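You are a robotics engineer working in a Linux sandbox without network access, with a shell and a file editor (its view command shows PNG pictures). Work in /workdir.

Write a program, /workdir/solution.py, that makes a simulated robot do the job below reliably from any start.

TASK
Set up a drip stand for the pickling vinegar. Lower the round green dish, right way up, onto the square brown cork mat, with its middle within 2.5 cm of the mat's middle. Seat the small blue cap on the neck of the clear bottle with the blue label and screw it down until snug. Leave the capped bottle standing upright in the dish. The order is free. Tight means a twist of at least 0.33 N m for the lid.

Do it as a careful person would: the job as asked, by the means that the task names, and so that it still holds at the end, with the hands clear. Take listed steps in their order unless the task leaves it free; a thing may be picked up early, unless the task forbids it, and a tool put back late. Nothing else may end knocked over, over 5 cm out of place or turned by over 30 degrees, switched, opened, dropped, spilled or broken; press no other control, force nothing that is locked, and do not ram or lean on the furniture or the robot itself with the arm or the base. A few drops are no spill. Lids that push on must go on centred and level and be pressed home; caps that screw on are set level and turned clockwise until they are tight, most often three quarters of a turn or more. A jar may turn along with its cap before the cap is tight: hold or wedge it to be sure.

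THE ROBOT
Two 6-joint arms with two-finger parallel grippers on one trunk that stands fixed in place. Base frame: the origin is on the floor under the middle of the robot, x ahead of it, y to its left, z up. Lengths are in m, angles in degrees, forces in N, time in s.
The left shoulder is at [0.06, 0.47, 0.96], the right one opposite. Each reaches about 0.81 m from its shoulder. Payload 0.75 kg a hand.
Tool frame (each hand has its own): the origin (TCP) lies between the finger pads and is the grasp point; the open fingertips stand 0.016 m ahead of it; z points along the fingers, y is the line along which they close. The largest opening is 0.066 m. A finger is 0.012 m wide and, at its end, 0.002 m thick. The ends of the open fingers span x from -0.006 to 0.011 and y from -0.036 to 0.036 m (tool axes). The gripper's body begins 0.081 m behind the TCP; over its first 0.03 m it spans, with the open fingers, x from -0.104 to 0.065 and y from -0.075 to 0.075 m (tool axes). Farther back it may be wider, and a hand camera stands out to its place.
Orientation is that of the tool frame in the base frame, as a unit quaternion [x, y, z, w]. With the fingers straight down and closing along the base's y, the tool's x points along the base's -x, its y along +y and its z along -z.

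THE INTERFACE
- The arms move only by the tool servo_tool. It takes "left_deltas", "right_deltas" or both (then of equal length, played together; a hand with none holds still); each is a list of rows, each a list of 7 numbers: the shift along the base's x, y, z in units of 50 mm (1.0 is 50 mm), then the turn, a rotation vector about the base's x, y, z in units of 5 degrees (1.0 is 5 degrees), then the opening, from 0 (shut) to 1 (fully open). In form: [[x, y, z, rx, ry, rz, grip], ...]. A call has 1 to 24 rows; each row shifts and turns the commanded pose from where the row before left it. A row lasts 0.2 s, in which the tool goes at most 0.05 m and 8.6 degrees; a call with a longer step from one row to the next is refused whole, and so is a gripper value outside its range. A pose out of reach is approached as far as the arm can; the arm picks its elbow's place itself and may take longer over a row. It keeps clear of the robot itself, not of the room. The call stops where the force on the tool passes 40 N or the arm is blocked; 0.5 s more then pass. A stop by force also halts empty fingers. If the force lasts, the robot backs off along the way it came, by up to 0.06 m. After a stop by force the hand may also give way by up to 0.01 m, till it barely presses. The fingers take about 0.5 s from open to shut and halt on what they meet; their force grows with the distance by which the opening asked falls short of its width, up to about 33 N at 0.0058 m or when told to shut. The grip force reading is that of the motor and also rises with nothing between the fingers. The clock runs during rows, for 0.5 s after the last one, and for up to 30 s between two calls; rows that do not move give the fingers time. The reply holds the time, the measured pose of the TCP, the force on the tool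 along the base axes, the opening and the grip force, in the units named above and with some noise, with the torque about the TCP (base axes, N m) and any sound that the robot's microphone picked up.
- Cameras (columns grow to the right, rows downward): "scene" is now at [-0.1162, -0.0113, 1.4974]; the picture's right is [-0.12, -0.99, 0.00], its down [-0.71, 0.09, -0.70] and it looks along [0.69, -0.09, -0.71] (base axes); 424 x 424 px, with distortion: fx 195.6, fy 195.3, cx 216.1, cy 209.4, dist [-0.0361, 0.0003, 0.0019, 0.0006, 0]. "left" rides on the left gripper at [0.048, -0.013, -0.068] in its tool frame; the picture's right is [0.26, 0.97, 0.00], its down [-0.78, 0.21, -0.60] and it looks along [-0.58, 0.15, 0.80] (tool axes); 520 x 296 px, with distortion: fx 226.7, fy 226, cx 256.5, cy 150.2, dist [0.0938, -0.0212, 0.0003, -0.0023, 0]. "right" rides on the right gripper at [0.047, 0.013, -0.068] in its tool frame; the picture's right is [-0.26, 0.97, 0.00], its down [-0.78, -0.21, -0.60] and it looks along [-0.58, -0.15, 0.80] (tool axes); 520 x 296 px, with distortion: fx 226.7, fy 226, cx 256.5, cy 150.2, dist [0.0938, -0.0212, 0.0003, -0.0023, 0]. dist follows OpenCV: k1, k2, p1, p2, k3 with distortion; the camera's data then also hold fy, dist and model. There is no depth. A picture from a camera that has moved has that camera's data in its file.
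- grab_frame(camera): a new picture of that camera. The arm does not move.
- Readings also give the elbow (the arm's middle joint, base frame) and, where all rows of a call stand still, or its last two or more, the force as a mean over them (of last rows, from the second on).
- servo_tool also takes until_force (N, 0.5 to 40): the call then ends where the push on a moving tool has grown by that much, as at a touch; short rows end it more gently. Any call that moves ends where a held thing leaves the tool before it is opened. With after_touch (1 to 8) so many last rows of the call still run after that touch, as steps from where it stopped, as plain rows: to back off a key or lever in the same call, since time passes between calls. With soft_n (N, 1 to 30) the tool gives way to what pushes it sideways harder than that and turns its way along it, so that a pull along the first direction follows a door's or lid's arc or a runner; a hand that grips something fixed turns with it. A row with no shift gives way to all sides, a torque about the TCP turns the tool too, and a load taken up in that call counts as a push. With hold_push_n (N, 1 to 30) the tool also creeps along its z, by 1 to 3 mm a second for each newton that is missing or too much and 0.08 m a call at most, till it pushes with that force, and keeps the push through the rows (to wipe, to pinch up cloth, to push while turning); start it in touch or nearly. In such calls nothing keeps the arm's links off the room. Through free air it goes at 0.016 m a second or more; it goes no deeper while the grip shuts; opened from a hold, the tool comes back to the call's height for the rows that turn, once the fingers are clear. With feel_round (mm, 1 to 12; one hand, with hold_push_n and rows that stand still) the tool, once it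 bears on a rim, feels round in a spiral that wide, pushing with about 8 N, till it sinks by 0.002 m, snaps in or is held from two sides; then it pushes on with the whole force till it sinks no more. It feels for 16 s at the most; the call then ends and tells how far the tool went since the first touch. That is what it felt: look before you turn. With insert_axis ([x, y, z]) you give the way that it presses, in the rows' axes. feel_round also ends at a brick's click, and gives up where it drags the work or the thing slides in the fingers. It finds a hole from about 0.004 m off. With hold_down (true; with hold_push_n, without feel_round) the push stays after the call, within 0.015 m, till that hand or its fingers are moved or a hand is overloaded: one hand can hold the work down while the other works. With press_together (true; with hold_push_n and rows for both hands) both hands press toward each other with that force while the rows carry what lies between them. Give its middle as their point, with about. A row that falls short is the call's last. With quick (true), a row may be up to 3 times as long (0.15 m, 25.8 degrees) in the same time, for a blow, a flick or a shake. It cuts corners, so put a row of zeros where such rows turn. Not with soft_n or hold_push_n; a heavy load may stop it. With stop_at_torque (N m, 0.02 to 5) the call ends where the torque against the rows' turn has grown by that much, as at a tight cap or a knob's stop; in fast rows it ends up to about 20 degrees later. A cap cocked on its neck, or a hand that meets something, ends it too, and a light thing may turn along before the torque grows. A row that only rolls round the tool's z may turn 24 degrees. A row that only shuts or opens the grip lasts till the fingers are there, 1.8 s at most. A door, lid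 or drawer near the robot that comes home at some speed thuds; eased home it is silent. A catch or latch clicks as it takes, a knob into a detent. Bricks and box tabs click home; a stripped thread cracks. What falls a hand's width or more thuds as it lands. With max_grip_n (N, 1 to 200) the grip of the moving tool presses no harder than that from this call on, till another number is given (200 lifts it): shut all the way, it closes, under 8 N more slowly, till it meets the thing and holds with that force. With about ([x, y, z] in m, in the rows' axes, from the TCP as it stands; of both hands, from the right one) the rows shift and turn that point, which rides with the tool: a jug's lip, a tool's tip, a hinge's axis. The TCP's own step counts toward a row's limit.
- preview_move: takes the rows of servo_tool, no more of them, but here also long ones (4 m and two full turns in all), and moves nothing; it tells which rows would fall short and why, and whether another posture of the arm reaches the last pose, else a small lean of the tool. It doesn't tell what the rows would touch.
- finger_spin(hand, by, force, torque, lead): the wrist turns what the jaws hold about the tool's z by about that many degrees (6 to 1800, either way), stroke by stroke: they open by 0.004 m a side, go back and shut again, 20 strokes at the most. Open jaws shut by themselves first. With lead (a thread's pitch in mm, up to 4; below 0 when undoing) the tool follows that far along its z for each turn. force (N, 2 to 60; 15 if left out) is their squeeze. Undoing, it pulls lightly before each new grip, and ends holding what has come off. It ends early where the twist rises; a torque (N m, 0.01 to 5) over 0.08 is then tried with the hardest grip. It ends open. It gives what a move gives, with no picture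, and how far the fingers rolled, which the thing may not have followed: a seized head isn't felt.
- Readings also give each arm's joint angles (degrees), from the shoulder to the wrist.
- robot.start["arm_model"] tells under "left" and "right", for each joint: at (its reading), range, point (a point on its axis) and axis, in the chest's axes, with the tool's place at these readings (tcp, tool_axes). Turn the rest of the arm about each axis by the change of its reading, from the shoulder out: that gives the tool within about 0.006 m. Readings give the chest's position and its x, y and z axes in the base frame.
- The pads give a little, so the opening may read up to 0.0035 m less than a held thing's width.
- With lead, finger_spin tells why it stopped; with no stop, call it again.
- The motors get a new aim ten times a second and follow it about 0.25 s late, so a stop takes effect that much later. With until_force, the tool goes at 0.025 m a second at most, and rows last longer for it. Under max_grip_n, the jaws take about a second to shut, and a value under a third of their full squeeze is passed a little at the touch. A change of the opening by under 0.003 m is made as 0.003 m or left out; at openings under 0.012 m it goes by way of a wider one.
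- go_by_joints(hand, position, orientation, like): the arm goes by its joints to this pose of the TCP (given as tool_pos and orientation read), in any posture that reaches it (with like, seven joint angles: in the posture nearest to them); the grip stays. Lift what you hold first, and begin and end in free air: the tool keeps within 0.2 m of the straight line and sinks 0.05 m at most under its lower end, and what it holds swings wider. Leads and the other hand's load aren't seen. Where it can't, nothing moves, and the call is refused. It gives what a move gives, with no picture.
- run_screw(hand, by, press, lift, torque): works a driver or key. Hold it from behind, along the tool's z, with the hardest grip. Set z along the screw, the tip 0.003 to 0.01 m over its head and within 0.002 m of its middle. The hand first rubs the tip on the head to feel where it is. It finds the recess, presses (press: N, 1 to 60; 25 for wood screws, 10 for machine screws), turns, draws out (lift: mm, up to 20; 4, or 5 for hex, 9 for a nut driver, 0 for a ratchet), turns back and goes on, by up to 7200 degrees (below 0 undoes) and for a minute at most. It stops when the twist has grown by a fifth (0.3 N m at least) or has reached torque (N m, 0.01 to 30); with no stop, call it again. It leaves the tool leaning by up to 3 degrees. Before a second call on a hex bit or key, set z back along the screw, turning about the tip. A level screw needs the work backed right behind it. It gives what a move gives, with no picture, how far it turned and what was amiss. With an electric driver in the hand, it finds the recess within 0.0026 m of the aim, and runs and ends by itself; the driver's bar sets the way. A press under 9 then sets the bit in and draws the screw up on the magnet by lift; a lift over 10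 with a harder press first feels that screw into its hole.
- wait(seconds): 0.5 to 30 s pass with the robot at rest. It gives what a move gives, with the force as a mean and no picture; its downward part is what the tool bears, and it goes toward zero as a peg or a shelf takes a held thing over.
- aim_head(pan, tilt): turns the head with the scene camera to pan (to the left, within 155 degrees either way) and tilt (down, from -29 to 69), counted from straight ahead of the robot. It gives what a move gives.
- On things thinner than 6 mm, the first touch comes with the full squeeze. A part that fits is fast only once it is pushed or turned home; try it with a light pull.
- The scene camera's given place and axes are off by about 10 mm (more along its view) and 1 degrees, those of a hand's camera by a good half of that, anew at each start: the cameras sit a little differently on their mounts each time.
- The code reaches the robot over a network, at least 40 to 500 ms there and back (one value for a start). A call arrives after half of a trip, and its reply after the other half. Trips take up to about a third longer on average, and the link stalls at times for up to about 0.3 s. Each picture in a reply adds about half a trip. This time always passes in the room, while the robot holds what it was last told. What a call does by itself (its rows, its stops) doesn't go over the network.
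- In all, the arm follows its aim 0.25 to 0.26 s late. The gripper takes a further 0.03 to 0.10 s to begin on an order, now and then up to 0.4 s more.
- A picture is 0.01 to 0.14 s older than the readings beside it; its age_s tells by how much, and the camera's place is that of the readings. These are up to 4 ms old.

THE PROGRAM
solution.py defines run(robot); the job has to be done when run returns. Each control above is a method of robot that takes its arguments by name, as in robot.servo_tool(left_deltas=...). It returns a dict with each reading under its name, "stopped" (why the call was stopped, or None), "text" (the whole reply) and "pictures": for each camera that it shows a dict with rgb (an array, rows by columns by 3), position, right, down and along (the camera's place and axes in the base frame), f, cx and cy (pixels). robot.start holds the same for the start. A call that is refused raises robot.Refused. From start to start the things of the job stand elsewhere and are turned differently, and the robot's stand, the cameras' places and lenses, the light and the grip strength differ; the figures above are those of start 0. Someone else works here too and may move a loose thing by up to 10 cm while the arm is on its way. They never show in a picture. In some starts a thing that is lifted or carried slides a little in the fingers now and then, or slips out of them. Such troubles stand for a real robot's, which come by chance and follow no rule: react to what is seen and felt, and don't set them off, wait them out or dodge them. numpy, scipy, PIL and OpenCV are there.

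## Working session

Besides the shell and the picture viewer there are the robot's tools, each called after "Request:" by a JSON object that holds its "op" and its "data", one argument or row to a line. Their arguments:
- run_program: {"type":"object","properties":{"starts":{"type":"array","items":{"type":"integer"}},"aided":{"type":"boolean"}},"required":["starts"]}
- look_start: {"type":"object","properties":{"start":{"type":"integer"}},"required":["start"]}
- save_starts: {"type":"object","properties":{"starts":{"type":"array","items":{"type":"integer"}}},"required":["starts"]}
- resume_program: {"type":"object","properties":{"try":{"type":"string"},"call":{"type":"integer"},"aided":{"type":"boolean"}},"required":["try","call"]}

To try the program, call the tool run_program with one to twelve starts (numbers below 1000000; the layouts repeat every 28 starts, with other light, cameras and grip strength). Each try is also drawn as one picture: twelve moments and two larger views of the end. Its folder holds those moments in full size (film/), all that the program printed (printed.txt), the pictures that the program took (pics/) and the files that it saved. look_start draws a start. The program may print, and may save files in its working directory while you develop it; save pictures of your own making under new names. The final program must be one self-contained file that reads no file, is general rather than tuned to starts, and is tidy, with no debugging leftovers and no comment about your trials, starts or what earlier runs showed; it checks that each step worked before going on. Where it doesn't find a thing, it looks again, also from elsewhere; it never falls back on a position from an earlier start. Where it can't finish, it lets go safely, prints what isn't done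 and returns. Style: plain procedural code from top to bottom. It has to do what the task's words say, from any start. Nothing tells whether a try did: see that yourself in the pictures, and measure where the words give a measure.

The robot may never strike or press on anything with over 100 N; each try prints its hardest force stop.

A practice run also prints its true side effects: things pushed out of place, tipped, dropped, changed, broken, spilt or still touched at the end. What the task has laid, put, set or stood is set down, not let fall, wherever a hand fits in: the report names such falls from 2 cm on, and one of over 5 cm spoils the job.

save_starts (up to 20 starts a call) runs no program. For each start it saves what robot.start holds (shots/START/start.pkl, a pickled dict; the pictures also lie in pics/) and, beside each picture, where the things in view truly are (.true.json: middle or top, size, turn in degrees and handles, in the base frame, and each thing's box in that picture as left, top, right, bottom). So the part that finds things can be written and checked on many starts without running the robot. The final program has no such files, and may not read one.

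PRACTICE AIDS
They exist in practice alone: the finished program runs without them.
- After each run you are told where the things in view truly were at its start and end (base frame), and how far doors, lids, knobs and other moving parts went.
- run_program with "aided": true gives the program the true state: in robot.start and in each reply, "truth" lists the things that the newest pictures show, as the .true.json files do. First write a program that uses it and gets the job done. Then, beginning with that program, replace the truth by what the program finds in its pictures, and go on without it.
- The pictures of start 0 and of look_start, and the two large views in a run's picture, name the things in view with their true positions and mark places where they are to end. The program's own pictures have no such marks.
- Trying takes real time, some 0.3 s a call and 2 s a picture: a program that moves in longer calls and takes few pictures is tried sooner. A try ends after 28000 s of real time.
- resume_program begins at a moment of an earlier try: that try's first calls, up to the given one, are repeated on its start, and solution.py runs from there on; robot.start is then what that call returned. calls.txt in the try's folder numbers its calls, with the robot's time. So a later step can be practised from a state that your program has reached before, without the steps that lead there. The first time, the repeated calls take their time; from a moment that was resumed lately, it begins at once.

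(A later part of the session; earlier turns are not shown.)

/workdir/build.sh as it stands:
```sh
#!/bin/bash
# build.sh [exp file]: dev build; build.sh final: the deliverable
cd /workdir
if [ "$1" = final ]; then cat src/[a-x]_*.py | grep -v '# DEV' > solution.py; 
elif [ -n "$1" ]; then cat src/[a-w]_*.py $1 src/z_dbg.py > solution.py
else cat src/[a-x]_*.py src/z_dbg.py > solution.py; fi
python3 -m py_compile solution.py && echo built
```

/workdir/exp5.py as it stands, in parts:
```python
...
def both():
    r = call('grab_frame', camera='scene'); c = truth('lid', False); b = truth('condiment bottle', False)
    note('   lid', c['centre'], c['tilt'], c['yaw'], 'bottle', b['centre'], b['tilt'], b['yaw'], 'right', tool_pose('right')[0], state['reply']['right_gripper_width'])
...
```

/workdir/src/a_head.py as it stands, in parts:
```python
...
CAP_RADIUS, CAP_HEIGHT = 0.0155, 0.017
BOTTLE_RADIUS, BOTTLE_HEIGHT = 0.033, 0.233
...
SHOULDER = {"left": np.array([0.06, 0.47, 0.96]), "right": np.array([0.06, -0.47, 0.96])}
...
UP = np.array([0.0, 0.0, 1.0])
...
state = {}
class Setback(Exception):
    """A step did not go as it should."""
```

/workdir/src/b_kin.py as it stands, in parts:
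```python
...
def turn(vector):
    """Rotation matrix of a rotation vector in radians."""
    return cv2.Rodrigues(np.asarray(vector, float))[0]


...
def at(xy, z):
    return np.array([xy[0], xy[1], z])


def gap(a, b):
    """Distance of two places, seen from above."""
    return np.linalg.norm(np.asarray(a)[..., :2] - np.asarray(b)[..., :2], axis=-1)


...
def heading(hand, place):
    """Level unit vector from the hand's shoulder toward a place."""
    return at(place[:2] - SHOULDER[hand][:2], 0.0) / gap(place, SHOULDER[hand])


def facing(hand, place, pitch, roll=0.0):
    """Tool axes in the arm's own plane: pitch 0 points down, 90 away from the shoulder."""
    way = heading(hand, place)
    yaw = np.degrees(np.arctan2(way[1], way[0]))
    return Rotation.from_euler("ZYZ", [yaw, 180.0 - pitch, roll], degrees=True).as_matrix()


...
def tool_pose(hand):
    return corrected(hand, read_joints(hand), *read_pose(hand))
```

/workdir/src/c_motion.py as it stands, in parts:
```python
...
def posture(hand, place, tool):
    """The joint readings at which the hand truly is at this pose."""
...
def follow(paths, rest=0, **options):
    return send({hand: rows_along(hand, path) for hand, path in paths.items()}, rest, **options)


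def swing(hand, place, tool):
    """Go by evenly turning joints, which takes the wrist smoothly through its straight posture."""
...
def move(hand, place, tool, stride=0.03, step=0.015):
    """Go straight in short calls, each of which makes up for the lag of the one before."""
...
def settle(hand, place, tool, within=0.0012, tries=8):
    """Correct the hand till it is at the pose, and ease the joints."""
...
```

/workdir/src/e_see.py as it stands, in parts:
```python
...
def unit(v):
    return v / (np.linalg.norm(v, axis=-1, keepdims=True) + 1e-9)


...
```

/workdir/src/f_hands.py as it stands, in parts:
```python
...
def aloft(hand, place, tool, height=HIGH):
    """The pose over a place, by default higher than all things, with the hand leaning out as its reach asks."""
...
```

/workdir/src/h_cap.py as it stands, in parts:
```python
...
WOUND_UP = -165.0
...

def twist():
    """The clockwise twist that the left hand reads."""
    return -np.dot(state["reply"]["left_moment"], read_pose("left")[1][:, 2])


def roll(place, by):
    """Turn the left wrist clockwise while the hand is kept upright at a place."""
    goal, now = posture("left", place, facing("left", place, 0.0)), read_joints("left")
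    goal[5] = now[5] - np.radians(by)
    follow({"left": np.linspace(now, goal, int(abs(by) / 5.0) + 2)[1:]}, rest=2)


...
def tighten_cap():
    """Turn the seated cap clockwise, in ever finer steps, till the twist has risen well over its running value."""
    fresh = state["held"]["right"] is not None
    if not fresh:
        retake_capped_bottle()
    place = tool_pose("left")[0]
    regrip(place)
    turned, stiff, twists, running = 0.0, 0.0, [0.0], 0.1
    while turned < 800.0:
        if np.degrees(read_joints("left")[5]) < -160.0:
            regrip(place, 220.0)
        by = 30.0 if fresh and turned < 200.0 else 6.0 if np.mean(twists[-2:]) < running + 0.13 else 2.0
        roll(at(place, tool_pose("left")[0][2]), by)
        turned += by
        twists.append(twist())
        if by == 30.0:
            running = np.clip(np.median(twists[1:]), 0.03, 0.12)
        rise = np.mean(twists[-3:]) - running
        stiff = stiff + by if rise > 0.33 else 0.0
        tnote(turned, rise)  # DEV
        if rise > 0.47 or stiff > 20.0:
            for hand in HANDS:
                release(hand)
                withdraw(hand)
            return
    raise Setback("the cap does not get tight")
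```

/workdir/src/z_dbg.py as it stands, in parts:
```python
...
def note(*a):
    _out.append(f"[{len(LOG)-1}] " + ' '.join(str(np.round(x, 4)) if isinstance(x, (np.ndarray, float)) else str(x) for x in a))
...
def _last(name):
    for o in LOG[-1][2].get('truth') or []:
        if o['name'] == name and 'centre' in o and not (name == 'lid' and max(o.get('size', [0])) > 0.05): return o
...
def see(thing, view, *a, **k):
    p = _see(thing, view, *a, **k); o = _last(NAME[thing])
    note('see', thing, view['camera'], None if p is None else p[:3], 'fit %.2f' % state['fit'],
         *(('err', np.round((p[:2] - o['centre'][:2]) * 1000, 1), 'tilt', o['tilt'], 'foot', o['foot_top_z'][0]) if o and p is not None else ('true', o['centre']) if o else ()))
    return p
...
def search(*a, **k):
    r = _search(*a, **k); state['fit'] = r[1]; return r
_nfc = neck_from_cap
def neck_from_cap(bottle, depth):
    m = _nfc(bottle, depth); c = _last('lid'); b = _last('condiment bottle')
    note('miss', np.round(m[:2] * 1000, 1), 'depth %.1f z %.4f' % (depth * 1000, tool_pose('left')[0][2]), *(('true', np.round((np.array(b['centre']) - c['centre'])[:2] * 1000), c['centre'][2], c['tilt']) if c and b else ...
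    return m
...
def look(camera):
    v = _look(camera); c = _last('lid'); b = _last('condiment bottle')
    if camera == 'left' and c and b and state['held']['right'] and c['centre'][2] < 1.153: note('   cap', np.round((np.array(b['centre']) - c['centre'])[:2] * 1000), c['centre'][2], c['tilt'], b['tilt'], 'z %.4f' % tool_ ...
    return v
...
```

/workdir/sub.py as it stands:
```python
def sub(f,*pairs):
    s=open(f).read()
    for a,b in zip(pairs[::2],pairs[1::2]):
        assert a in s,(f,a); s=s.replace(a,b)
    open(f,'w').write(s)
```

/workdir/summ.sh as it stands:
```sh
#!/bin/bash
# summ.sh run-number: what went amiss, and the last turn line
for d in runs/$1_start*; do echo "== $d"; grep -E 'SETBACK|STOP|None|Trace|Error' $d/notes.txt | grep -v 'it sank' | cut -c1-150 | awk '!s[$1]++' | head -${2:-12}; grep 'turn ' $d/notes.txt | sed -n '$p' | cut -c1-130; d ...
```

Request:
{"op": "resume_program", "data": {
  "try": "020_start14",
  "call": 156
}}

```text
start 14: the program ran to its end; ended at 451 s after 316 calls; force stops 0; side effects: vinegar bottle is still touched; vinegar bottle/cap is still touched; picture: runs/023_start14/film.png
truly, at the start (base frame, m): nut dish middle [0.54, -0.202, 0.93], turned 165.0 degrees; cork trivet middle [0.473, 0.001, 0.913], turned -86.0 degrees; condiment bottle middle [0.599, 0.233, 1.026], turned 104.0 degrees; nut dish top [0.54, -0.202, 0.914], turned 165.0 degrees; apple ring middle [0.41, -0.58, 0.913], turned -90.0 degrees; popping corn cup middle [0.44, 0.65, 0.94], turned -90.0 degrees; apple ring middle [0.485, -0.58, 0.913], turned -90.0 degrees; lid middle [0.47, 0.27, 0.919], turned -90.0 degrees; apple ring middle [0.56, -0.58, 0.913], turned -90.0 degrees
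truly, at the end (base frame, m): nut dish middle [0.54, -0.202, 0.93], turned 165.0 degrees; cork trivet middle [0.473, 0.001, 0.913], turned -86.0 degrees; condiment bottle middle [0.395, 0.223, 1.027], turned 84.0 degrees; nut dish top [0.54, -0.202, 0.914], turned 165.0 degrees; lid middle [0.395, 0.224, 1.161], turned 50.0 degrees; tongs middle [0.686, 0.003, 0.925], turned -80.0 degrees; jar cabinet right drawer middle [0.562, 0.424, 0.755], slid to 0.0 (shut 0.0, open 0.368)
truly, parts that move: jar cabinet right drawer slides from 0 (shut) to 368 (open) mm: 0 at the start, 0 to 0 on the way, 0 at the end; popper hood turns from 0 (shut) to 100 (open) degrees: -0 at the start, -0 to -0 on the way, -0 at the end; popper switch turns from 0 (shut) to 60 (open) degrees: 0 at the start, 0 to 0 on the way, 0 at the end
```

```bash
cd /workdir && d=$(ls -d runs/*_start14 | tail -1); tail -5 $d/printed.txt; grep -v AIM $d/notes.txt | cut -d' ' -f2- | sort -s -k1,1 | cut -c1-220
```

```text
0 in (-0.0 -0.5|11) (1.5 -0.8|10) (1.2 -0.0|5) (0.0 -0.1|3) (-0.5 0.3|1) (-2.1 0.2|1) (-0.2 0.4|-0) [-0.2  0.2]
0 in (-0.7 0.1|13) (-0.5 -0.2|12) (1.8 -0.5|6) (0.3 0.1|4) (0.4 -0.0|2) (-0.3 -0.3|-0) [-0.1 -0.1]
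0 blocked (-0.3 -0.3|12) (0.7 -0.6|12) (1.4 1.4|9) (0.4 -0.7|5) (0.4 -0.9|2) (-0.4 0.9|0) (-0.3 0.7|-1) (-0.5 0.5|-1) (-0.7 0.0|-1) [0.4 0. ]
0 in (0.5 0.6|13) (2.3 -0.8|8) (0.0 -0.9|6) (0.1 0.7|6) (0.1 0.4|3) (-0.5 0.6|1) [-0.1  0.1]
0 blocked (-0.7 0.1|12) (2.2 -0.6|7) (0.4 -0.4|5) (-0.3 0.1|4) (-1.2 0.4|2) (-1.3 -0.3|1) (1.8 -0.0|-0) (0.5 0.0|-1) (0.1 0.1|-1) [ 0.5 -0.4]
0 in (0.6 -0.2|13) (1.9 0.0|8) (-0.3 -0.4|7) (-1.3 0.2|5) (1.1 0.0|2) (0.5 -0.0|2) (-0.7 -0.0|-0) [ 0. -0.]
0 in (0.2 -1.2|13) (0.6 -1.0|10) (1.0 1.0|7) (-0.1 0.8|6) (-0.4 0.2|2) (-0.9 -1.5|1) (0.3 -0.2|-1) [-0.   0.1]
0 in (1.0 -0.3|12) (2.5 -0.1|9) (-0.1 -0.4|6) (-0.2 -0.3|4) (-1.0 0.9|4) (-0.4 -0.1|2) [-0.1 -0.2]
1 in (0.5 0.2|11) (1.4 -0.2|7) (-0.8 0.6|5) (-0.3 -0.1|4) (0.5 -0.2|2) (-0.1 -0.4|0) (-0.7 0.2|-1) (-0.6 0.2|-2) [-0.1 -0.1]
1 blocked (-0.1 0.0|13) (2.0 -0.5|9) (0.7 0.0|6) (-0.0 0.2|4) (-0.4 0.1|3) (-0.1 0.0|1) (-1.0 0.3|-0) (-0.7 0.2|-1) (-0.6 0.1|-1) [ 0.6 -0.1]
1 in (1.5 -0.1|13) (0.5 -0.2|8) (0.0 0.2|7) (-0.2 0.3|6) (-1.3 0.4|3) (-0.2 -0.1|2) (1.0 -0.8|-1) [-0.5  0.2]
1 in (-0.0 0.5|12) (1.4 -1.2|9) (1.2 0.1|5) (-0.4 0.1|3) (0.2 0.3|1) (0.1 0.1|-0) (-0.2 -0.1|-2) [-0.3  0.2]
1 in (-1.7 0.9|16) (1.2 -0.2|13) (2.2 -0.2|8) (-0.5 -0.3|6) (-0.6 -0.1|4) (0.3 -0.2|3) (0.0 -0.2|1) (-0.3 0.3|-2) [-0.2  0.2]
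1 in (1.2 0.1|15) (1.7 0.1|8) (-0.4 0.2|6) (-0.8 0.3|4) (-0.3 -1.0|3) (-0.4 -1.1|1) (-0.7 0.9|-1) [-0.1  0.3]
1 in (-0.3 -0.1|14) (-0.5 -0.0|13) (-0.5 -0.1|13) (1.8 -0.6|5) (1.0 -0.1|2) (0.6 -0.4|-1) [-0.5  0.4]
1 in (0.8 -0.8|12) (1.4 -0.6|10) (1.4 0.0|6) (-0.6 0.1|3) (-0.3 0.2|2) (0.1 -0.1|-1) [-0.3  0.5]
2 blocked (1.0 0.0|12) (1.3 0.5|10) (1.0 0.5|8) (0.1 0.2|6) (0.6 0.1|5) (-0.5 0.1|3) (0.1 0.7|1) (-0.3 0.5|-0) (-0.8 0.5|-1) (-0.8 0.4|-1) [-0.  -0.1]
2 in (-0.8 0.1|15) (-1.1 -0.1|15) (0.9 -0.5|10) (1.2 0.3|6) (0.7 -0.0|6) (0.4 -0.1|4) (0.4 -0.1|3) (0.0 -0.2|1) (0.1 0.0|-1) (-0.4 0.1|-2) [-0.4  0.1]
2 in (1.1 0.4|12) (1.0 0.1|9) (0.1 -0.3|8) (0.3 0.3|5) (0.2 0.2|4) (-0.1 0.3|3) (0.1 -0.1|1) (-0.1 -0.1|0) (-0.6 -0.1|-2) [-0.2  0.3]
2 in (-0.9 1.1|14) (0.2 -0.6|9) (0.3 -0.9|9) (1.1 -0.0|6) (0.5 0.0|5) (-0.5 -0.0|4) (0.0 -0.1|2) (0.8 0.2|-0) (-0.8 0.1|-2) [-0.5  0.4]
2 in (-1.0 0.5|14) (-0.0 -0.2|11) (1.2 -0.5|7) (0.3 0.1|5) (0.1 0.1|4) (0.6 0.1|3) (0.1 0.2|1) (-0.3 -0.2|-1) [-0.2 -0. ]
2 in (0.0 -0.2|13) (0.8 -0.6|9) (1.2 -0.6|7) (0.5 0.3|5) (-0.5 0.1|4) (0.5 0.1|2) (-0.0 0.1|1) (-0.9 0.1|0) (0.0 0.1|-2) [-0.5  0.2]
2 in (-1.2 0.2|11) (-0.7 0.3|11) (0.3 -0.4|10) (1.6 -0.1|6) (0.5 0.1|6) (-0.3 -0.0|4) (0.2 0.1|3) (-0.2 0.1|1) (-0.1 0.2|1) (0.1 0.3|-2) [-0.2  0.2]
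2 in (-0.2 0.5|11) (-0.1 -0.3|11) (0.5 -0.0|9) (1.2 0.2|6) (0.4 0.2|4) (0.2 0.2|3) (-0.5 -0.2|1) (-1.1 0.3|0) (-0.0 0.1|-1) [-0.2  0.2]
miss [ 2.7 -2. ] depth 21.0 z 1.1771
see ring left [0.3897 0.2211 0.91  ] fit 0.55
```

```bash
cd /workdir && python3 - <<'EOF'
from sub import sub
s=open('src/h_cap.py').read()
a=s.index('def neck_from_cap'); b=s.index('def twist()')
new='''def rim_of_cap(depth):
    """The middle of the held cap's rim, which lies so deep under the TCP."""
    place, tool = tool_pose("left")
    return place + tool[:, 2] * depth


def aim_at_neck(bottle, depth):
    """Where the held cap's rim has to go to be on the neck, from one picture that shows them both."""
    view, rim = look("left"), rim_of_cap(depth)
    sight = unit(rim - view["place"])
    side = unit(np.cross(sight, UP))
    pose, fit = search("cap", view, rim, np.c_[[side, np.cross(sight, side), sight], np.zeros(3)] * 0.01, 0.002)
    neck = see("ring", view, bottle, 0.015)
    if fit < 0.25 or neck is None:
        raise Setback("the cap is not to be seen over the neck")
    ray = pose[:3] + UP * CAP_HEIGHT / 2 - view["place"]
    cap = view["place"] + ray * (rim[2] + CAP_HEIGHT / 2 - view["place"][2]) / ray[2]
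    return at(rim + neck - cap, bottle[2] + BOTTLE_HEIGHT)


def lower_cap(aim, depth):
    """Steer the held cap down on a place in short steps till it bears; returns how far below the place it is then."""
    heights = [np.inf, np.inf]
    while len(heights) < 30:
        place, tool = tool_pose("left")
        free = follow({"left": [posture("left", place + at(0.6 * (aim - rim_of_cap(depth)), -0.0015), tool)]})
        heights.append(rim_of_cap(depth)[2] - aim[2])
        if not free or heights[-1] < 0.005 and heights[-3] - heights[-1] < 0.0007:
            break
    return -heights[-1]


def seat_cap(bottle, depth):
    """Line the held cap up with the neck by eye and lower it; if it stays on the rim, lift it and try beside that."""
    tool = facing("left", bottle, 0.0, WOUND_UP)
    swing("left", *aloft("left", bottle - heading("left", bottle) * 0.04, tool))
    neck = bottle + UP * BOTTLE_HEIGHT
    for attempt in range(16):
        for _ in range(3):
            over = neck + UP * (depth + 0.017) - tool[:, 0] * 0.004
            move("left", over, tool)
            settle("left", over, tool, 0.002, 3)
            seen = aim_at_neck(bottle, depth)
            shift, neck = gap(seen, neck), seen
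            if shift < 0.003:
                break
        spiral = turn(UP * 2.4 * attempt) @ tool[:, 0] * 0.0007 * np.sqrt(attempt)
        if lower_cap(neck + spiral, depth) > 0.006:
            return
        move("left", tool_pose("left")[0] + UP * 0.012, tool)
    raise Setback("the cap does not go on the neck")


'''
open('src/h_cap.py','w').write(s[:a]+new+s[b:])
sub('src/h_cap.py','roll(at(place, tool_pose("left")[0][2]), by)','roll(at(place, min(place[2] - 0.001, tool_pose("left")[0][2])), by)')
s=open('src/z_dbg.py').read()
a=s.index('_nfc = '); b=s.index('_cw = ')
s=s[:a]+'''_aan = aim_at_neck
def aim_at_neck(bottle, depth):
    n = _aan(bottle, depth); c = _last('lid'); b = _last('condiment bottle'); state['aim'] = n
    note('miss', np.round((n - rim_of_cap(depth)) * 1000, 1), 'depth %.1f' % (depth * 1000), *(('true', np.round((np.array(b['centre']) - c['centre'])[:2] * 1000), c['centre'][2], c['tilt']) if c and b else ()))
    return n
_lc = lower_cap
def lower_cap(aim, depth):
    d = _lc(aim, depth); w = heading('left', aim); A = np.array([w, np.cross(UP, w)])
    note('PECK r %.3f' % gap(aim, SHOULDER['left']), 'off', np.round(A @ (aim - state['aim']) * 1000, 1), 'at', np.round(A @ (rim_of_cap(depth) - state['aim']) * 1000, 1), 'sank %.1f' % (d * 1000), state['reply']['left_ft_force'])
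    return d
'''+s[b:]
open('src/z_dbg.py','w').write(s)
EOF
sed -i "s/grep -E 'SETBACK|STOP|None|Trace|Error'/grep -E 'SETBACK|STOP|None|Trace|Error|PECK'/" summ.sh; ./build.sh
```

```text
built
```

Request:
{"op": "run_program", "data": {
  "starts": [14,7,10,11,13,15],
  "aided": true
}}

```text
start 14: the program ran to its end; ended at 396 s after 331 calls; force stops 0; side effects: none; picture: runs/024_start14/film.png
truly, at the start (base frame, m): nut dish middle [0.54, -0.202, 0.93], turned 165.0 degrees; cork trivet middle [0.473, 0.001, 0.913], turned -86.0 degrees; condiment bottle middle [0.599, 0.233, 1.026], turned 104.0 degrees; nut dish top [0.54, -0.202, 0.914], turned 165.0 degrees; apple ring middle [0.41, -0.58, 0.913], turned -90.0 degrees; popping corn cup middle [0.44, 0.65, 0.94], turned -90.0 degrees; apple ring middle [0.485, -0.58, 0.913], turned -90.0 degrees; lid middle [0.47, 0.27, 0.919], turned -90.0 degrees; apple ring middle [0.56, -0.58, 0.913], turned -90.0 degrees
truly, at the end (base frame, m): nut dish middle [0.478, -0.001, 0.936], turned -173.0 degrees; cork trivet middle [0.473, 0.001, 0.913], turned -86.0 degrees; condiment bottle middle [0.474, 0.001, 1.036], turned 64.0 degrees; apple ring middle [0.41, -0.58, 0.913], turned -90.0 degrees; popping corn cup middle [0.44, 0.65, 0.94], turned -90.0 degrees; apple ring middle [0.485, -0.58, 0.913], turned -90.0 degrees; apple ring middle [0.56, -0.58, 0.913], turned -90.0 degrees
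truly, parts that move: jar cabinet right drawer slides from 0 (shut) to 368 (open) mm: 0 at the start, 0 to 0 on the way, 0 at the end; window cabinet right drawer slides from 0 (shut) to 368 (open) mm: 0 at the start, 0 to 0 on the way, 0 at the end; popper hood turns from 0 (shut) to 100 (open) degrees: -0 at the start, -0 to -0 on the way, -0 at the end; popper switch turns from 0 (shut) to 60 (open) degrees: 0 at the start, 0 to 0 on the way, 0 at the end; window cabinet left drawer slides from 0 (shut) to 368 (open) mm: 0 at the start, 0 to 0 on the way, 0 at the end
Done: the capped bottle stands in the dish on the mat.

start 7: the program ran to its end; ended at 295 s after 252 calls; force stops 0; side effects: none; picture: runs/024_start7/film.png
truly, at the start (base frame, m): nut dish middle [0.45, -0.229, 0.93], turned -17.0 degrees; cork trivet middle [0.385, -0.013, 0.913], turned -123.0 degrees; condiment bottle middle [0.302, 0.172, 1.026], turned 3.0 degrees; nut dish top [0.45, -0.229, 0.914], turned -17.0 degrees; apple ring middle [0.31, -0.53, 0.913], turned -90.0 degrees; apple ring middle [0.385, -0.53, 0.913], turned -90.0 degrees; lid middle [0.37, 0.32, 0.919], turned -90.0 degrees; apple ring middle [0.46, -0.53, 0.913], turned -90.0 degrees; popping corn cup middle [0.34, 0.7, 0.94], turned -90.0 degrees; lid middle [0.63, -0.51, 0.999], turned -90.0 degrees; screw-top jelly jar middle [0.63, -0.51, 0.956], turned -90.0 degrees; popper switch middle [0.463, 0.78, 0.954], turned to 0.0 degrees (shut 0.0, open 60.0); pint canning jar middle [0.6, -0.28, 0.971], turned -90.0 degrees; dehydrator top tray middle [0.597, -0.76, 1.077], slid to 0.0 (shut 0.0, open 0.19); popper hood middle [0.548, 0.819, 1.169], turned to -0.0 degrees (shut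 0.0, open 100.0); jar cabinet right drawer middle [0.462, 0.474, 0.755], slid to 0.0 (shut 0.0, open 0.368)
truly, at the end (base frame, m): nut dish middle [0.388, -0.015, 0.936], turned 1.0 degrees; cork trivet middle [0.385, -0.013, 0.913], turned -123.0 degrees; condiment bottle middle [0.388, -0.016, 1.036], turned -7.0 degrees; apple ring middle [0.31, -0.53, 0.913], turned -90.0 degrees; apple ring middle [0.385, -0.53, 0.913], turned -90.0 degrees; apple ring middle [0.46, -0.53, 0.913], turned -90.0 degrees; popping corn cup middle [0.34, 0.7, 0.94], turned -90.0 degrees; lid middle [0.63, -0.51, 0.999], turned -90.0 degrees; popper hood middle [0.548, 0.819, 1.169], turned to -0.0 degrees (shut 0.0, open 100.0); screw-top jelly jar middle [0.63, -0.51, 0.956], turned -90.0 degrees; popper switch middle [0.463, 0.78, 0.954], turned to 0.0 degrees (shut 0.0, open 60.0); dehydrator top tray middle [0.597, -0.76, 1.077], slid to 0.0 (shut 0.0, open 0.19)
truly, parts that move: popper switch turns from 0 (shut) to 60 (open) degrees: 0 at the start, 0 to 0 on the way, 0 at the end; dehydrator top tray slides from 0 (shut) to 190 (open) mm: 0 at the start, 0 to 0 on the way, 0 at the end; popper hood turns from 0 (shut) to 100 (open) degrees: -0 at the start, -0 to -0 on the way, -0 at the end; jar cabinet right drawer slides from 0 (shut) to 368 (open) mm: 0 at the start, 0 to 0 on the way, 0 at the end; window cabinet right drawer slides from 0 (shut) to 368 (open) mm: 0 at the start, 0 to 0 on the way, 0 at the end; dehydrator middle tray slides from 0 (shut) to 190 (open) mm: 0 at the start, 0 to 0 on the way, 0 at the end; blind slat turns from 0 (shut) to 72 (open) degrees: 0 at the start, 0 to 0 on the way, 0 at the end; blind slat turns from 0 (shut) to 72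 (open) degrees: 0 at the start, 0 to 0 on the way, 0 at the end
Done: the capped bottle stands in the dish on the mat.

start 10: the program ran to its end; ended at 472 s after 325 calls; force stops 0; side effects: none; picture: runs/024_start10/film.png
truly, at the start (base frame, m): nut dish middle [0.409, -0.317, 0.93], turned 129.0 degrees; cork trivet middle [0.351, -0.102, 0.913], turned -79.0 degrees; condiment bottle middle [0.293, 0.152, 1.026], turned -162.0 degrees; nut dish top [0.409, -0.317, 0.914], turned 129.0 degrees; apple ring middle [0.31, -0.58, 0.913], turned -90.0 degrees; apple ring middle [0.385, -0.58, 0.913], turned -90.0 degrees; popping corn cup middle [0.34, 0.65, 0.94], turned -90.0 degrees; apple ring middle [0.46, -0.58, 0.913], turned -90.0 degrees; lid middle [0.37, 0.27, 0.919], turned -90.0 degrees; popper switch middle [0.463, 0.73, 0.954], turned to 0.0 degrees (shut 0.0, open 60.0); lid middle [0.63, -0.547, 0.999], turned -90.0 degrees; popper hood middle [0.548, 0.769, 1.169], turned to -0.0 degrees (shut 0.0, open 100.0); pint canning jar middle [0.6, -0.317, 0.971], turned -90.0 degrees; screw-top jelly jar middle [0.63, -0.547, 0.956], turned -90.0 degrees; hot air popcorn popper middle [0.549, 0.73, 1.02], turned -90.0 degrees; jar cabinet right drawer middle [0.462, 0.424, 0.755], slid to 0.0 (shut 0.0, open 0.368)
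truly, at the end (base frame, m): nut dish middle [0.356, -0.106, 0.936], turned 151.0 degrees; cork trivet middle [0.351, -0.102, 0.913], turned -80.0 degrees; condiment bottle middle [0.358, -0.108, 1.036], turned -170.0 degrees; nut dish top [0.356, -0.106, 0.92], turned 151.0 degrees; apple ring middle [0.31, -0.58, 0.913], turned -90.0 degrees; apple ring middle [0.385, -0.58, 0.913], turned -90.0 degrees; popping corn cup middle [0.34, 0.65, 0.94], turned -90.0 degrees; apple ring middle [0.46, -0.58, 0.913], turned -90.0 degrees; lid middle [0.358, -0.108, 1.148], turned 144.0 degrees; popper hood middle [0.548, 0.769, 1.169], turned to -0.0 degrees (shut 0.0, open 100.0); lid middle [0.63, -0.547, 0.999], turned -90.0 degrees; popper switch middle [0.463, 0.73, 0.954], turned to 0.0 degrees (shut 0.0, open 60.0); pint canning jar middle [0.6, -0.317, 0.971], turned -90.0 degrees; screw-top jelly jar middle [0.63, -0.547, 0.956], turned -90.0 degrees; hot air popcorn popper middle [0.549, 0.73, 1.02], turned -90.0 degrees
truly, parts that move: popper switch turns from 0 (shut) to 60 (open) degrees: 0 at the start, 0 to 0 on the way, 0 at the end; popper hood turns from 0 (shut) to 100 (open) degrees: -0 at the start, -0 to -0 on the way, -0 at the end; jar cabinet right drawer slides from 0 (shut) to 368 (open) mm: 0 at the start, 0 to 0 on the way, 0 at the end; blind slat turns from 0 (shut) to 72 (open) degrees: 0 at the start, 0 to 0 on the way, 0 at the end; blind slat turns from 0 (shut) to 72 (open) degrees: 0 at the start, 0 to 0 on the way, 0 at the end; blind slat turns from 0 (shut) to 72 (open) degrees: 0 at the start, 0 to 0 on the way, 0 at the end; blind slat turns from 0 (shut) to 72 (open) degrees: 0 at the start, 0 to 0 on the way, 0 at the end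; blind slat turns from 0 (shut) to 72 (open) degrees: 0 at the start, 0 to 0 on the way, 0 at the end
Done: the capped bottle stands in the dish on the mat.

start 11: the program ran to its end; ended at 376 s after 314 calls; force stops 0; side effects: none; picture: runs/024_start11/film.png
truly, at the start (base frame, m): nut dish middle [0.385, -0.248, 0.93], turned -85.0 degrees; cork trivet middle [0.39, -0.025, 0.913], turned -84.0 degrees; condiment bottle middle [0.387, 0.176, 1.026], turned -28.0 degrees; nut dish top [0.385, -0.248, 0.914], turned -85.0 degrees; apple ring middle [0.31, -0.58, 0.913], turned -90.0 degrees; apple ring middle [0.385, -0.58, 0.913], turned -90.0 degrees; popping corn cup middle [0.34, 0.65, 0.94], turned -90.0 degrees; apple ring middle [0.46, -0.58, 0.913], turned -90.0 degrees; lid middle [0.37, 0.27, 0.919], turned -90.0 degrees; popper switch middle [0.463, 0.73, 0.954], turned to 0.0 degrees (shut 0.0, open 60.0); popper hood middle [0.548, 0.769, 1.169], turned to -0.0 degrees (shut 0.0, open 100.0); lid middle [0.671, -0.5, 0.999], turned -90.0 degrees; hot air popcorn popper middle [0.549, 0.73, 1.02], turned -90.0 degrees; screw-top jelly jar middle [0.671, -0.5, 0.956], turned -90.0 degrees; jar cabinet right drawer middle [0.462, 0.424, 0.755], slid to 0.0 (shut 0.0, open 0.368); window cabinet right drawer middle [0.463, -0.534, 0.756], slid to 0.0 (shut 0.0, open 0.368)
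truly, at the end (base frame, m): nut dish middle [0.391, -0.029, 0.936], turned -72.0 degrees; cork trivet middle [0.39, -0.025, 0.913], turned -84.0 degrees; condiment bottle middle [0.387, -0.026, 1.036], turned -42.0 degrees; apple ring middle [0.31, -0.58, 0.913], turned -90.0 degrees; popping corn cup middle [0.34, 0.65, 0.94], turned -90.0 degrees; apple ring middle [0.385, -0.58, 0.913], turned -90.0 degrees; apple ring middle [0.46, -0.58, 0.913], turned -90.0 degrees; popper hood middle [0.548, 0.769, 1.169], turned to -0.0 degrees (shut 0.0, open 100.0); popper switch middle [0.463, 0.73, 0.954], turned to 0.0 degrees (shut 0.0, open 60.0); hot air popcorn popper middle [0.549, 0.73, 1.02], turned -90.0 degrees; lid middle [0.671, -0.5, 0.999], turned -90.0 degrees
truly, parts that move: popper switch turns from 0 (shut) to 60 (open) degrees: 0 at the start, 0 to 0 on the way, 0 at the end; popper hood turns from 0 (shut) to 100 (open) degrees: -0 at the start, -0 to -0 on the way, -0 at the end; jar cabinet right drawer slides from 0 (shut) to 368 (open) mm: 0 at the start, 0 to 0 on the way, 0 at the end; window cabinet right drawer slides from 0 (shut) to 368 (open) mm: 0 at the start, 0 to 0 on the way, 0 at the end; blind slat turns from 0 (shut) to 72 (open) degrees: 0 at the start, 0 to 0 on the way, 0 at the end; blind slat turns from 0 (shut) to 72 (open) degrees: 0 at the start, 0 to 0 on the way, 0 at the end; blind slat turns from 0 (shut) to 72 (open) degrees: 0 at the start, 0 to 0 on the way, 0 at the end; blind slat turns from 0 (shut) to 72 (open) degrees: 0 at the start, 0 to 0 on the way, 0 at the end
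Done: the capped bottle stands in the dish on the mat.

start 13: the program ran to its end; ended at 331 s after 287 calls; force stops 0; side effects: none; picture: runs/024_start13/film.png
truly, at the start (base frame, m): nut dish middle [0.363, -0.313, 0.93], turned 80.0 degrees; cork trivet middle [0.444, -0.02, 0.913], turned -90.0 degrees; condiment bottle middle [0.345, 0.185, 1.026], turned -29.0 degrees; nut dish top [0.363, -0.313, 0.914], turned 80.0 degrees; apple ring middle [0.31, -0.58, 0.913], turned -90.0 degrees; apple ring middle [0.385, -0.58, 0.913], turned -90.0 degrees; popping corn cup middle [0.34, 0.65, 0.94], turned -90.0 degrees; apple ring middle [0.46, -0.58, 0.913], turned -90.0 degrees; lid middle [0.37, 0.27, 0.919], turned -90.0 degrees; popper switch middle [0.463, 0.73, 0.954], turned to 0.0 degrees (shut 0.0, open 60.0); hot air popcorn popper middle [0.549, 0.73, 1.02], turned -90.0 degrees; lid middle [0.674, -0.5, 0.999], turned -90.0 degrees; screw-top jelly jar middle [0.674, -0.5, 0.956], turned -90.0 degrees; jar cabinet right drawer middle [0.462, 0.424, 0.755], slid to 0.0 (shut 0.0, open 0.368); window cabinet right drawer middle [0.463, -0.534, 0.756], slid to 0.0 (shut 0.0, open 0.368); pint canning jar middle [0.644, -0.27, 0.971], turned -90.0 degrees
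truly, at the end (base frame, m): nut dish middle [0.44, -0.02, 0.936], turned 103.0 degrees; cork trivet middle [0.444, -0.02, 0.913], turned -90.0 degrees; condiment bottle middle [0.44, -0.02, 1.036], turned -38.0 degrees; nut dish top [0.44, -0.02, 0.92], turned 103.0 degrees; apple ring middle [0.31, -0.58, 0.913], turned -90.0 degrees; popping corn cup middle [0.34, 0.65, 0.94], turned -90.0 degrees; apple ring middle [0.385, -0.58, 0.913], turned -90.0 degrees; apple ring middle [0.46, -0.58, 0.913], turned -90.0 degrees; popper switch middle [0.463, 0.73, 0.954], turned to 0.0 degrees (shut 0.0, open 60.0); hot air popcorn popper middle [0.549, 0.73, 1.02], turned -90.0 degrees; lid middle [0.674, -0.5, 0.999], turned -90.0 degrees
truly, parts that move: popper switch turns from 0 (shut) to 60 (open) degrees: 0 at the start, 0 to 0 on the way, 0 at the end; jar cabinet right drawer slides from 0 (shut) to 368 (open) mm: 0 at the start, 0 to 0 on the way, 0 at the end; window cabinet right drawer slides from 0 (shut) to 368 (open) mm: 0 at the start, 0 to 0 on the way, 0 at the end; popper hood turns from 0 (shut) to 100 (open) degrees: -0 at the start, -0 to -0 on the way, -0 at the end; blind slat turns from 0 (shut) to 72 (open) degrees: 0 at the start, 0 to 0 on the way, 0 at the end; blind slat turns from 0 (shut) to 72 (open) degrees: 0 at the start, 0 to 0 on the way, 0 at the end; blind slat turns from 0 (shut) to 72 (open) degrees: 0 at the start, 0 to 0 on the way, 0 at the end; blind slat turns from 0 (shut) to 72 (open) degrees: 0 at the start, 0 to 0 on the way, 0 at the end
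Done: the capped bottle stands in the dish on the mat.

start 15: the program ran to its end; ended at 313 s after 196 calls; force stops 1, the hardest at 40 N; side effects: vinegar bottle tipped; spilled 51 ml or g; something was spilt; picture: runs/024_start15/film.png
truly, at the start (base frame, m): nut dish middle [0.315, -0.236, 0.93], turned -92.0 degrees; cork trivet middle [0.427, -0.065, 0.913], turned -88.0 degrees; condiment bottle middle [0.405, 0.13, 1.026], turned -19.0 degrees; nut dish top [0.315, -0.236, 0.914], turned -92.0 degrees; apple ring middle [0.31, -0.58, 0.913], turned -90.0 degrees; apple ring middle [0.385, -0.58, 0.913], turned -90.0 degrees; popping corn cup middle [0.34, 0.65, 0.94], turned -90.0 degrees; apple ring middle [0.46, -0.58, 0.913], turned -90.0 degrees; lid middle [0.37, 0.27, 0.919], turned -90.0 degrees; popper switch middle [0.463, 0.73, 0.954], turned to 0.0 degrees (shut 0.0, open 60.0); lid middle [0.63, -0.545, 0.999], turned -90.0 degrees; popper hood middle [0.548, 0.769, 1.169], turned to -0.0 degrees (shut 0.0, open 100.0); pint canning jar middle [0.6, -0.315, 0.971], turned -90.0 degrees; screw-top jelly jar middle [0.63, -0.545, 0.956], turned -90.0 degrees; hot air popcorn popper middle [0.549, 0.73, 1.02], turned -90.0 degrees; jar cabinet right drawer middle [0.462, 0.424, 0.755], slid to 0.0 (shut 0.0, open 0.368)
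truly, at the end (base frame, m): nut dish middle [0.315, -0.236, 0.93], turned -92.0 degrees; cork trivet middle [0.427, -0.065, 0.913], turned -88.0 degrees; condiment bottle middle [0.25, 0.135, 0.942], turned -115.0 degrees; nut dish top [0.315, -0.236, 0.914], turned -92.0 degrees; lid middle [0.312, 0.375, 0.919], turned -90.0 degrees; apple ring middle [0.31, -0.58, 0.913], turned -90.0 degrees; apple ring middle [0.385, -0.58, 0.913], turned -90.0 degrees; popping corn cup middle [0.34, 0.65, 0.94], turned -90.0 degrees; apple ring middle [0.46, -0.58, 0.913], turned -90.0 degrees; popper hood middle [0.548, 0.769, 1.169], turned to -0.0 degrees (shut 0.0, open 100.0); lid middle [0.63, -0.545, 0.999], turned -90.0 degrees; popper switch middle [0.463, 0.73, 0.954], turned to 0.0 degrees (shut 0.0, open 60.0); pint canning jar middle [0.6, -0.315, 0.971], turned -90.0 degrees; screw-top jelly jar middle [0.63, -0.545, 0.956], turned -90.0 degrees; hot air popcorn popper middle [0.549, 0.73, 1.02], turned -90.0 degrees
truly, parts that move: popper switch turns from 0 (shut) to 60 (open) degrees: 0 at the start, 0 to 0 on the way, 0 at the end; popper hood turns from 0 (shut) to 100 (open) degrees: -0 at the start, -0 to -0 on the way, -0 at the end; jar cabinet right drawer slides from 0 (shut) to 368 (open) mm: 0 at the start, 0 to 0 on the way, 0 at the end; window cabinet right drawer slides from 0 (shut) to 368 (open) mm: 0 at the start, 0 to 0 on the way, 0 at the end; blind slat turns from 0 (shut) to 72 (open) degrees: 0 at the start, 0 to 0 on the way, 0 at the end; blind slat turns from 0 (shut) to 72 (open) degrees: 0 at the start, 0 to 0 on the way, 0 at the end; blind slat turns from 0 (shut) to 72 (open) degrees: 0 at the start, 0 to 0 on the way,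 0 at the end; blind slat turns from 0 (shut) to 72 (open) degrees: 0 at the start, 0 to 0 on the way, 0 at the end
Setback: the bottle does not stand where it was put.
Setback: the bottle is not where it was.
Setback: the bottle is not where it was.
Setback: the bottle is not where it was.
Not done: the cap is not on the bottle; the cap is not screwed tight; the dish is not on the middle of the mat; the bottle does not stand in the dish on the mat.
```

```bash
cd /workdir && ./summ.sh 024 8; cut -c1-190 runs/024_start15/notes.txt | head -50
```

```text
== runs/024_start10
[89] PECK r 0.395 off [0. 0.] at [-0.7 -0.2] sank -0.8 [13.8, -18.3, 19.0]
[105] PECK r 0.395 off [-0.4  0.6] at [-1.5  0.8] sank -1.1 [14.5, -17.2, 17.8]
[121] PECK r 0.395 off [-0.2 -1. ] at [-0.7 -0.7] sank -0.8 [13.5, -17.9, 17.6]
[137] PECK r 0.396 off [1.  0.7] at [0.3 0.8] sank -0.6 [14.4, -18.7, 17.9]
[153] PECK r 0.394 off [-1.4  0.1] at [-2.3  0.3] sank -0.7 [0.3, -0.1, 0.6]
[180] PECK r 0.397 off [ 1.1 -1.2] at [ 0.5 -1.4] sank 10.5 [13.6, -17.8, 16.9]
[221] turn 268.0 tw 0.58 rise 0.49 z 1.1493 0.03 0.0462 rel 46.0 byaw -161.0 tilt 1 2 z 1.138 1.027
== runs/024_start11
[121] PECK r 0.381 off [0. 0.] at [-0.9 -0. ] sank 0.3 [11.5, -16.0, 17.1]
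[139] PECK r 0.379 off [-0.4  0.6] at [-1.3  0.6] sank 0.4 [9.7, -12.8, 13.6]
[165] PECK r 0.379 off [-0.2 -1. ] at [-0.6 -0.8] sank 11.9 [12.9, -15.9, 16.2]
[210] turn 272.0 tw 0.66 rise 0.50 z 1.1465 0.0299 0.0479 rel 247.0 byaw -37.0 tilt 1 1 z 1.138 1.027
== runs/024_start13
[127] PECK r 0.383 off [0. 0.] at [-0.5 -0.9] sank 11.7 [11.3, -19.4, 16.6]
[182] turn 302.0 tw 0.59 rise 0.48 z 1.1487 0.03 0.0476 rel 203.0 byaw -39.0 tilt 1 1 z 1.139 1.028
== runs/024_start14
[129] see open bottle scene None fit 0.27 true [0.398, 0.224, 1.026]
[131] see open bottle scene None fit 0.22 true [0.398, 0.224, 1.026]
[174] PECK r 0.417 off [0. 0.] at [-1.  -0.6] sank 12.1 [17.3, -15.4, 16.6]
[218] turn 270.0 tw 0.59 rise 0.48 z 1.1487 0.0298 0.0424 rel 294.0 byaw 77.0 tilt 0 0 z 1.138 1.027
== runs/024_start15
[66]    STOP stopped in row 1 (left hand): the force on the tool passed its limit at 40 N (the readings are from after the  stops so far: 1, the harde
[76] see open bottle scene None fit 0.23 true [0.25, 0.135, 0.942]
[80] !! SETBACK in put_cap_on the bottle does not stand where it was put
[88] see open bottle scene None fit 0.22 true [0.25, 0.135, 0.942]
[126] see open bottle scene None fit 0.03 true [0.25, 0.135, 0.942]
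[129] see open bottle scene None fit 0.07 true [0.25, 0.135, 0.942]
[133] !! SETBACK in take_bottle the bottle is not where it was
[146] see open bottle scene None fit 0.23 true [0.25, 0.135, 0.942]
== runs/024_start7
[94] PECK r 0.383 off [0. 0.] at [-1.2 -0.9] sank 10.7 [12.0, -17.1, 17.2]
[206]    STOP  left hand out of reach, approached as far as the arm can: row 20 (row 20: the arm can't take that pose from this posture; short by 0.00
[148] turn 300.0 tw 0.58 rise 0.49 z 1.1501 0.0299 0.0453 rel 233.0 byaw -3.0 tilt 2 2 z 1.138 1.027
[0] > calibrate
[26] > put_cap_on
[28] see mat scene [ 0.4269 -0.0582  0.91  ] fit 0.63 err [-0.1  6.8] tilt 0 foot 0.91
[29] see dish scene [ 0.3162 -0.2308  0.91  ] fit 0.42 err [1.2 5.2] tilt 0 foot 0.91
[30] see open bottle scene [0.4067 0.136  0.91  ] fit 0.58 err [1.7 6. ] tilt 0 foot 0.91
[31] see cap scene [0.3682 0.276  0.91  ] fit 0.56 err [-1.8  6. ] tilt 0 foot 0.91
[31] PLAN edge 0.248 W [0.296 0.172 0.91 ] 0.3801 0.684
[31] > take_bottle left open bottle
[33] see open bottle scene [0.407 0.136 0.91 ] fit 0.59 err [2. 6.] tilt 0 foot 0.91
[36] see open bottle scene [0.4067 0.1363 0.91  ] fit 0.58 err [1.7 6.3] tilt 0 foot 0.91
[40] see ring left [0.404 0.136 0.91 ] fit 0.35 err [-1.  6.] tilt 0 foot 0.91
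[48] see ring left [0.4033 0.1353 0.91  ] fit 0.36 err [-1.7  5.3] tilt 0 foot 0.91
[48] > grasp left bottle
[49]    width 0.026 30.0
[49] > carry_bottle
[63] > set_down left
[66]    STOP stopped in row 1 (left hand): the force on the tool passed its limit at 40 N (the readings are from after the  stops so far: 1, the hardest at 40 N stopped in row 1 (left hand):
[76] see open bottle scene None fit 0.23 true [0.25, 0.135, 0.942]
[79] see open bottle left [0.6663 0.5073 0.91  ] fit 0.43 err [416.3 372.3] tilt 91 foot 0.9
[80] !! SETBACK in put_cap_on the bottle does not stand where it was put
[80] > let_go
[84] > put_cap_on
[86] see mat scene [ 0.4269 -0.0576  0.91  ] fit 0.64 err [-0.1  7.4] tilt 0 foot 0.91
[87] see dish scene [ 0.3162 -0.2308  0.91  ] fit 0.41 err [1.2 5.2] tilt 0 foot 0.91
[88] see open bottle scene None fit 0.22 true [0.25, 0.135, 0.942]
[91] see open bottle left [0.6703 0.5037 0.91  ] fit 0.47 err [420.3 368.7] tilt 91 foot 0.9
[93] see cap scene [0.3682 0.276  0.91  ] fit 0.55 err [-1.8  6. ] tilt 0 foot 0.91
[93] PLAN edge 0.248 W [0.296 0.172 0.91 ] 0.3801 0.684
[93] > park_cap
[93] > take_cap
[99] see cap left [0.3687 0.2756 0.91  ] fit 0.80 err [-1.3  5.6] tilt 0 foot 0.91
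[106] see cap left [0.3682 0.2751 0.91  ] fit 0.70 err [-1.8  5.1] tilt 0 foot 0.91
[106] > grasp left cap
[107]    width 0.0304 30.0
[114] > set_down left
[124] > take_bottle left open bottle
[126] see open bottle scene None fit 0.03 true [0.25, 0.135, 0.942]
[129] see open bottle scene None fit 0.07 true [0.25, 0.135, 0.942]
[133] see ring left [0.5973 0.557  0.91  ] fit 0.17 err [347.3 422. ] tilt 91 foot 0.9
[133] !! SETBACK in take_bottle the bottle is not where it was
[133] !! SETBACK in put_cap_on the bottle is not where it was
[133] > let_go
[142] > put_cap_on
[144] see mat scene [ 0.4271 -0.0576  0.91  ] fit 0.63 err [0.1 7.4] tilt 0 foot 0.91
[145] see dish scene [ 0.3162 -0.2308  0.91  ] fit 0.41 err [1.2 5.2] tilt 0 foot 0.91
[146] see open bottle scene None fit 0.23 true [0.25, 0.135, 0.942]
[149] see open bottle left [0.658  0.4987 0.91  ] fit 0.45 err [408.  363.7] tilt 91 foot 0.9
[151] see cap scene [0.3104 0.3809 0.91  ] fit 0.63 err [-1.6  5.9] tilt 0 foot 0.91
[151] PLAN edge 0.248 W [0.336 0.216 0.91 ] 0.3751 0.7394
[151] > take_bottle left open bottle
```

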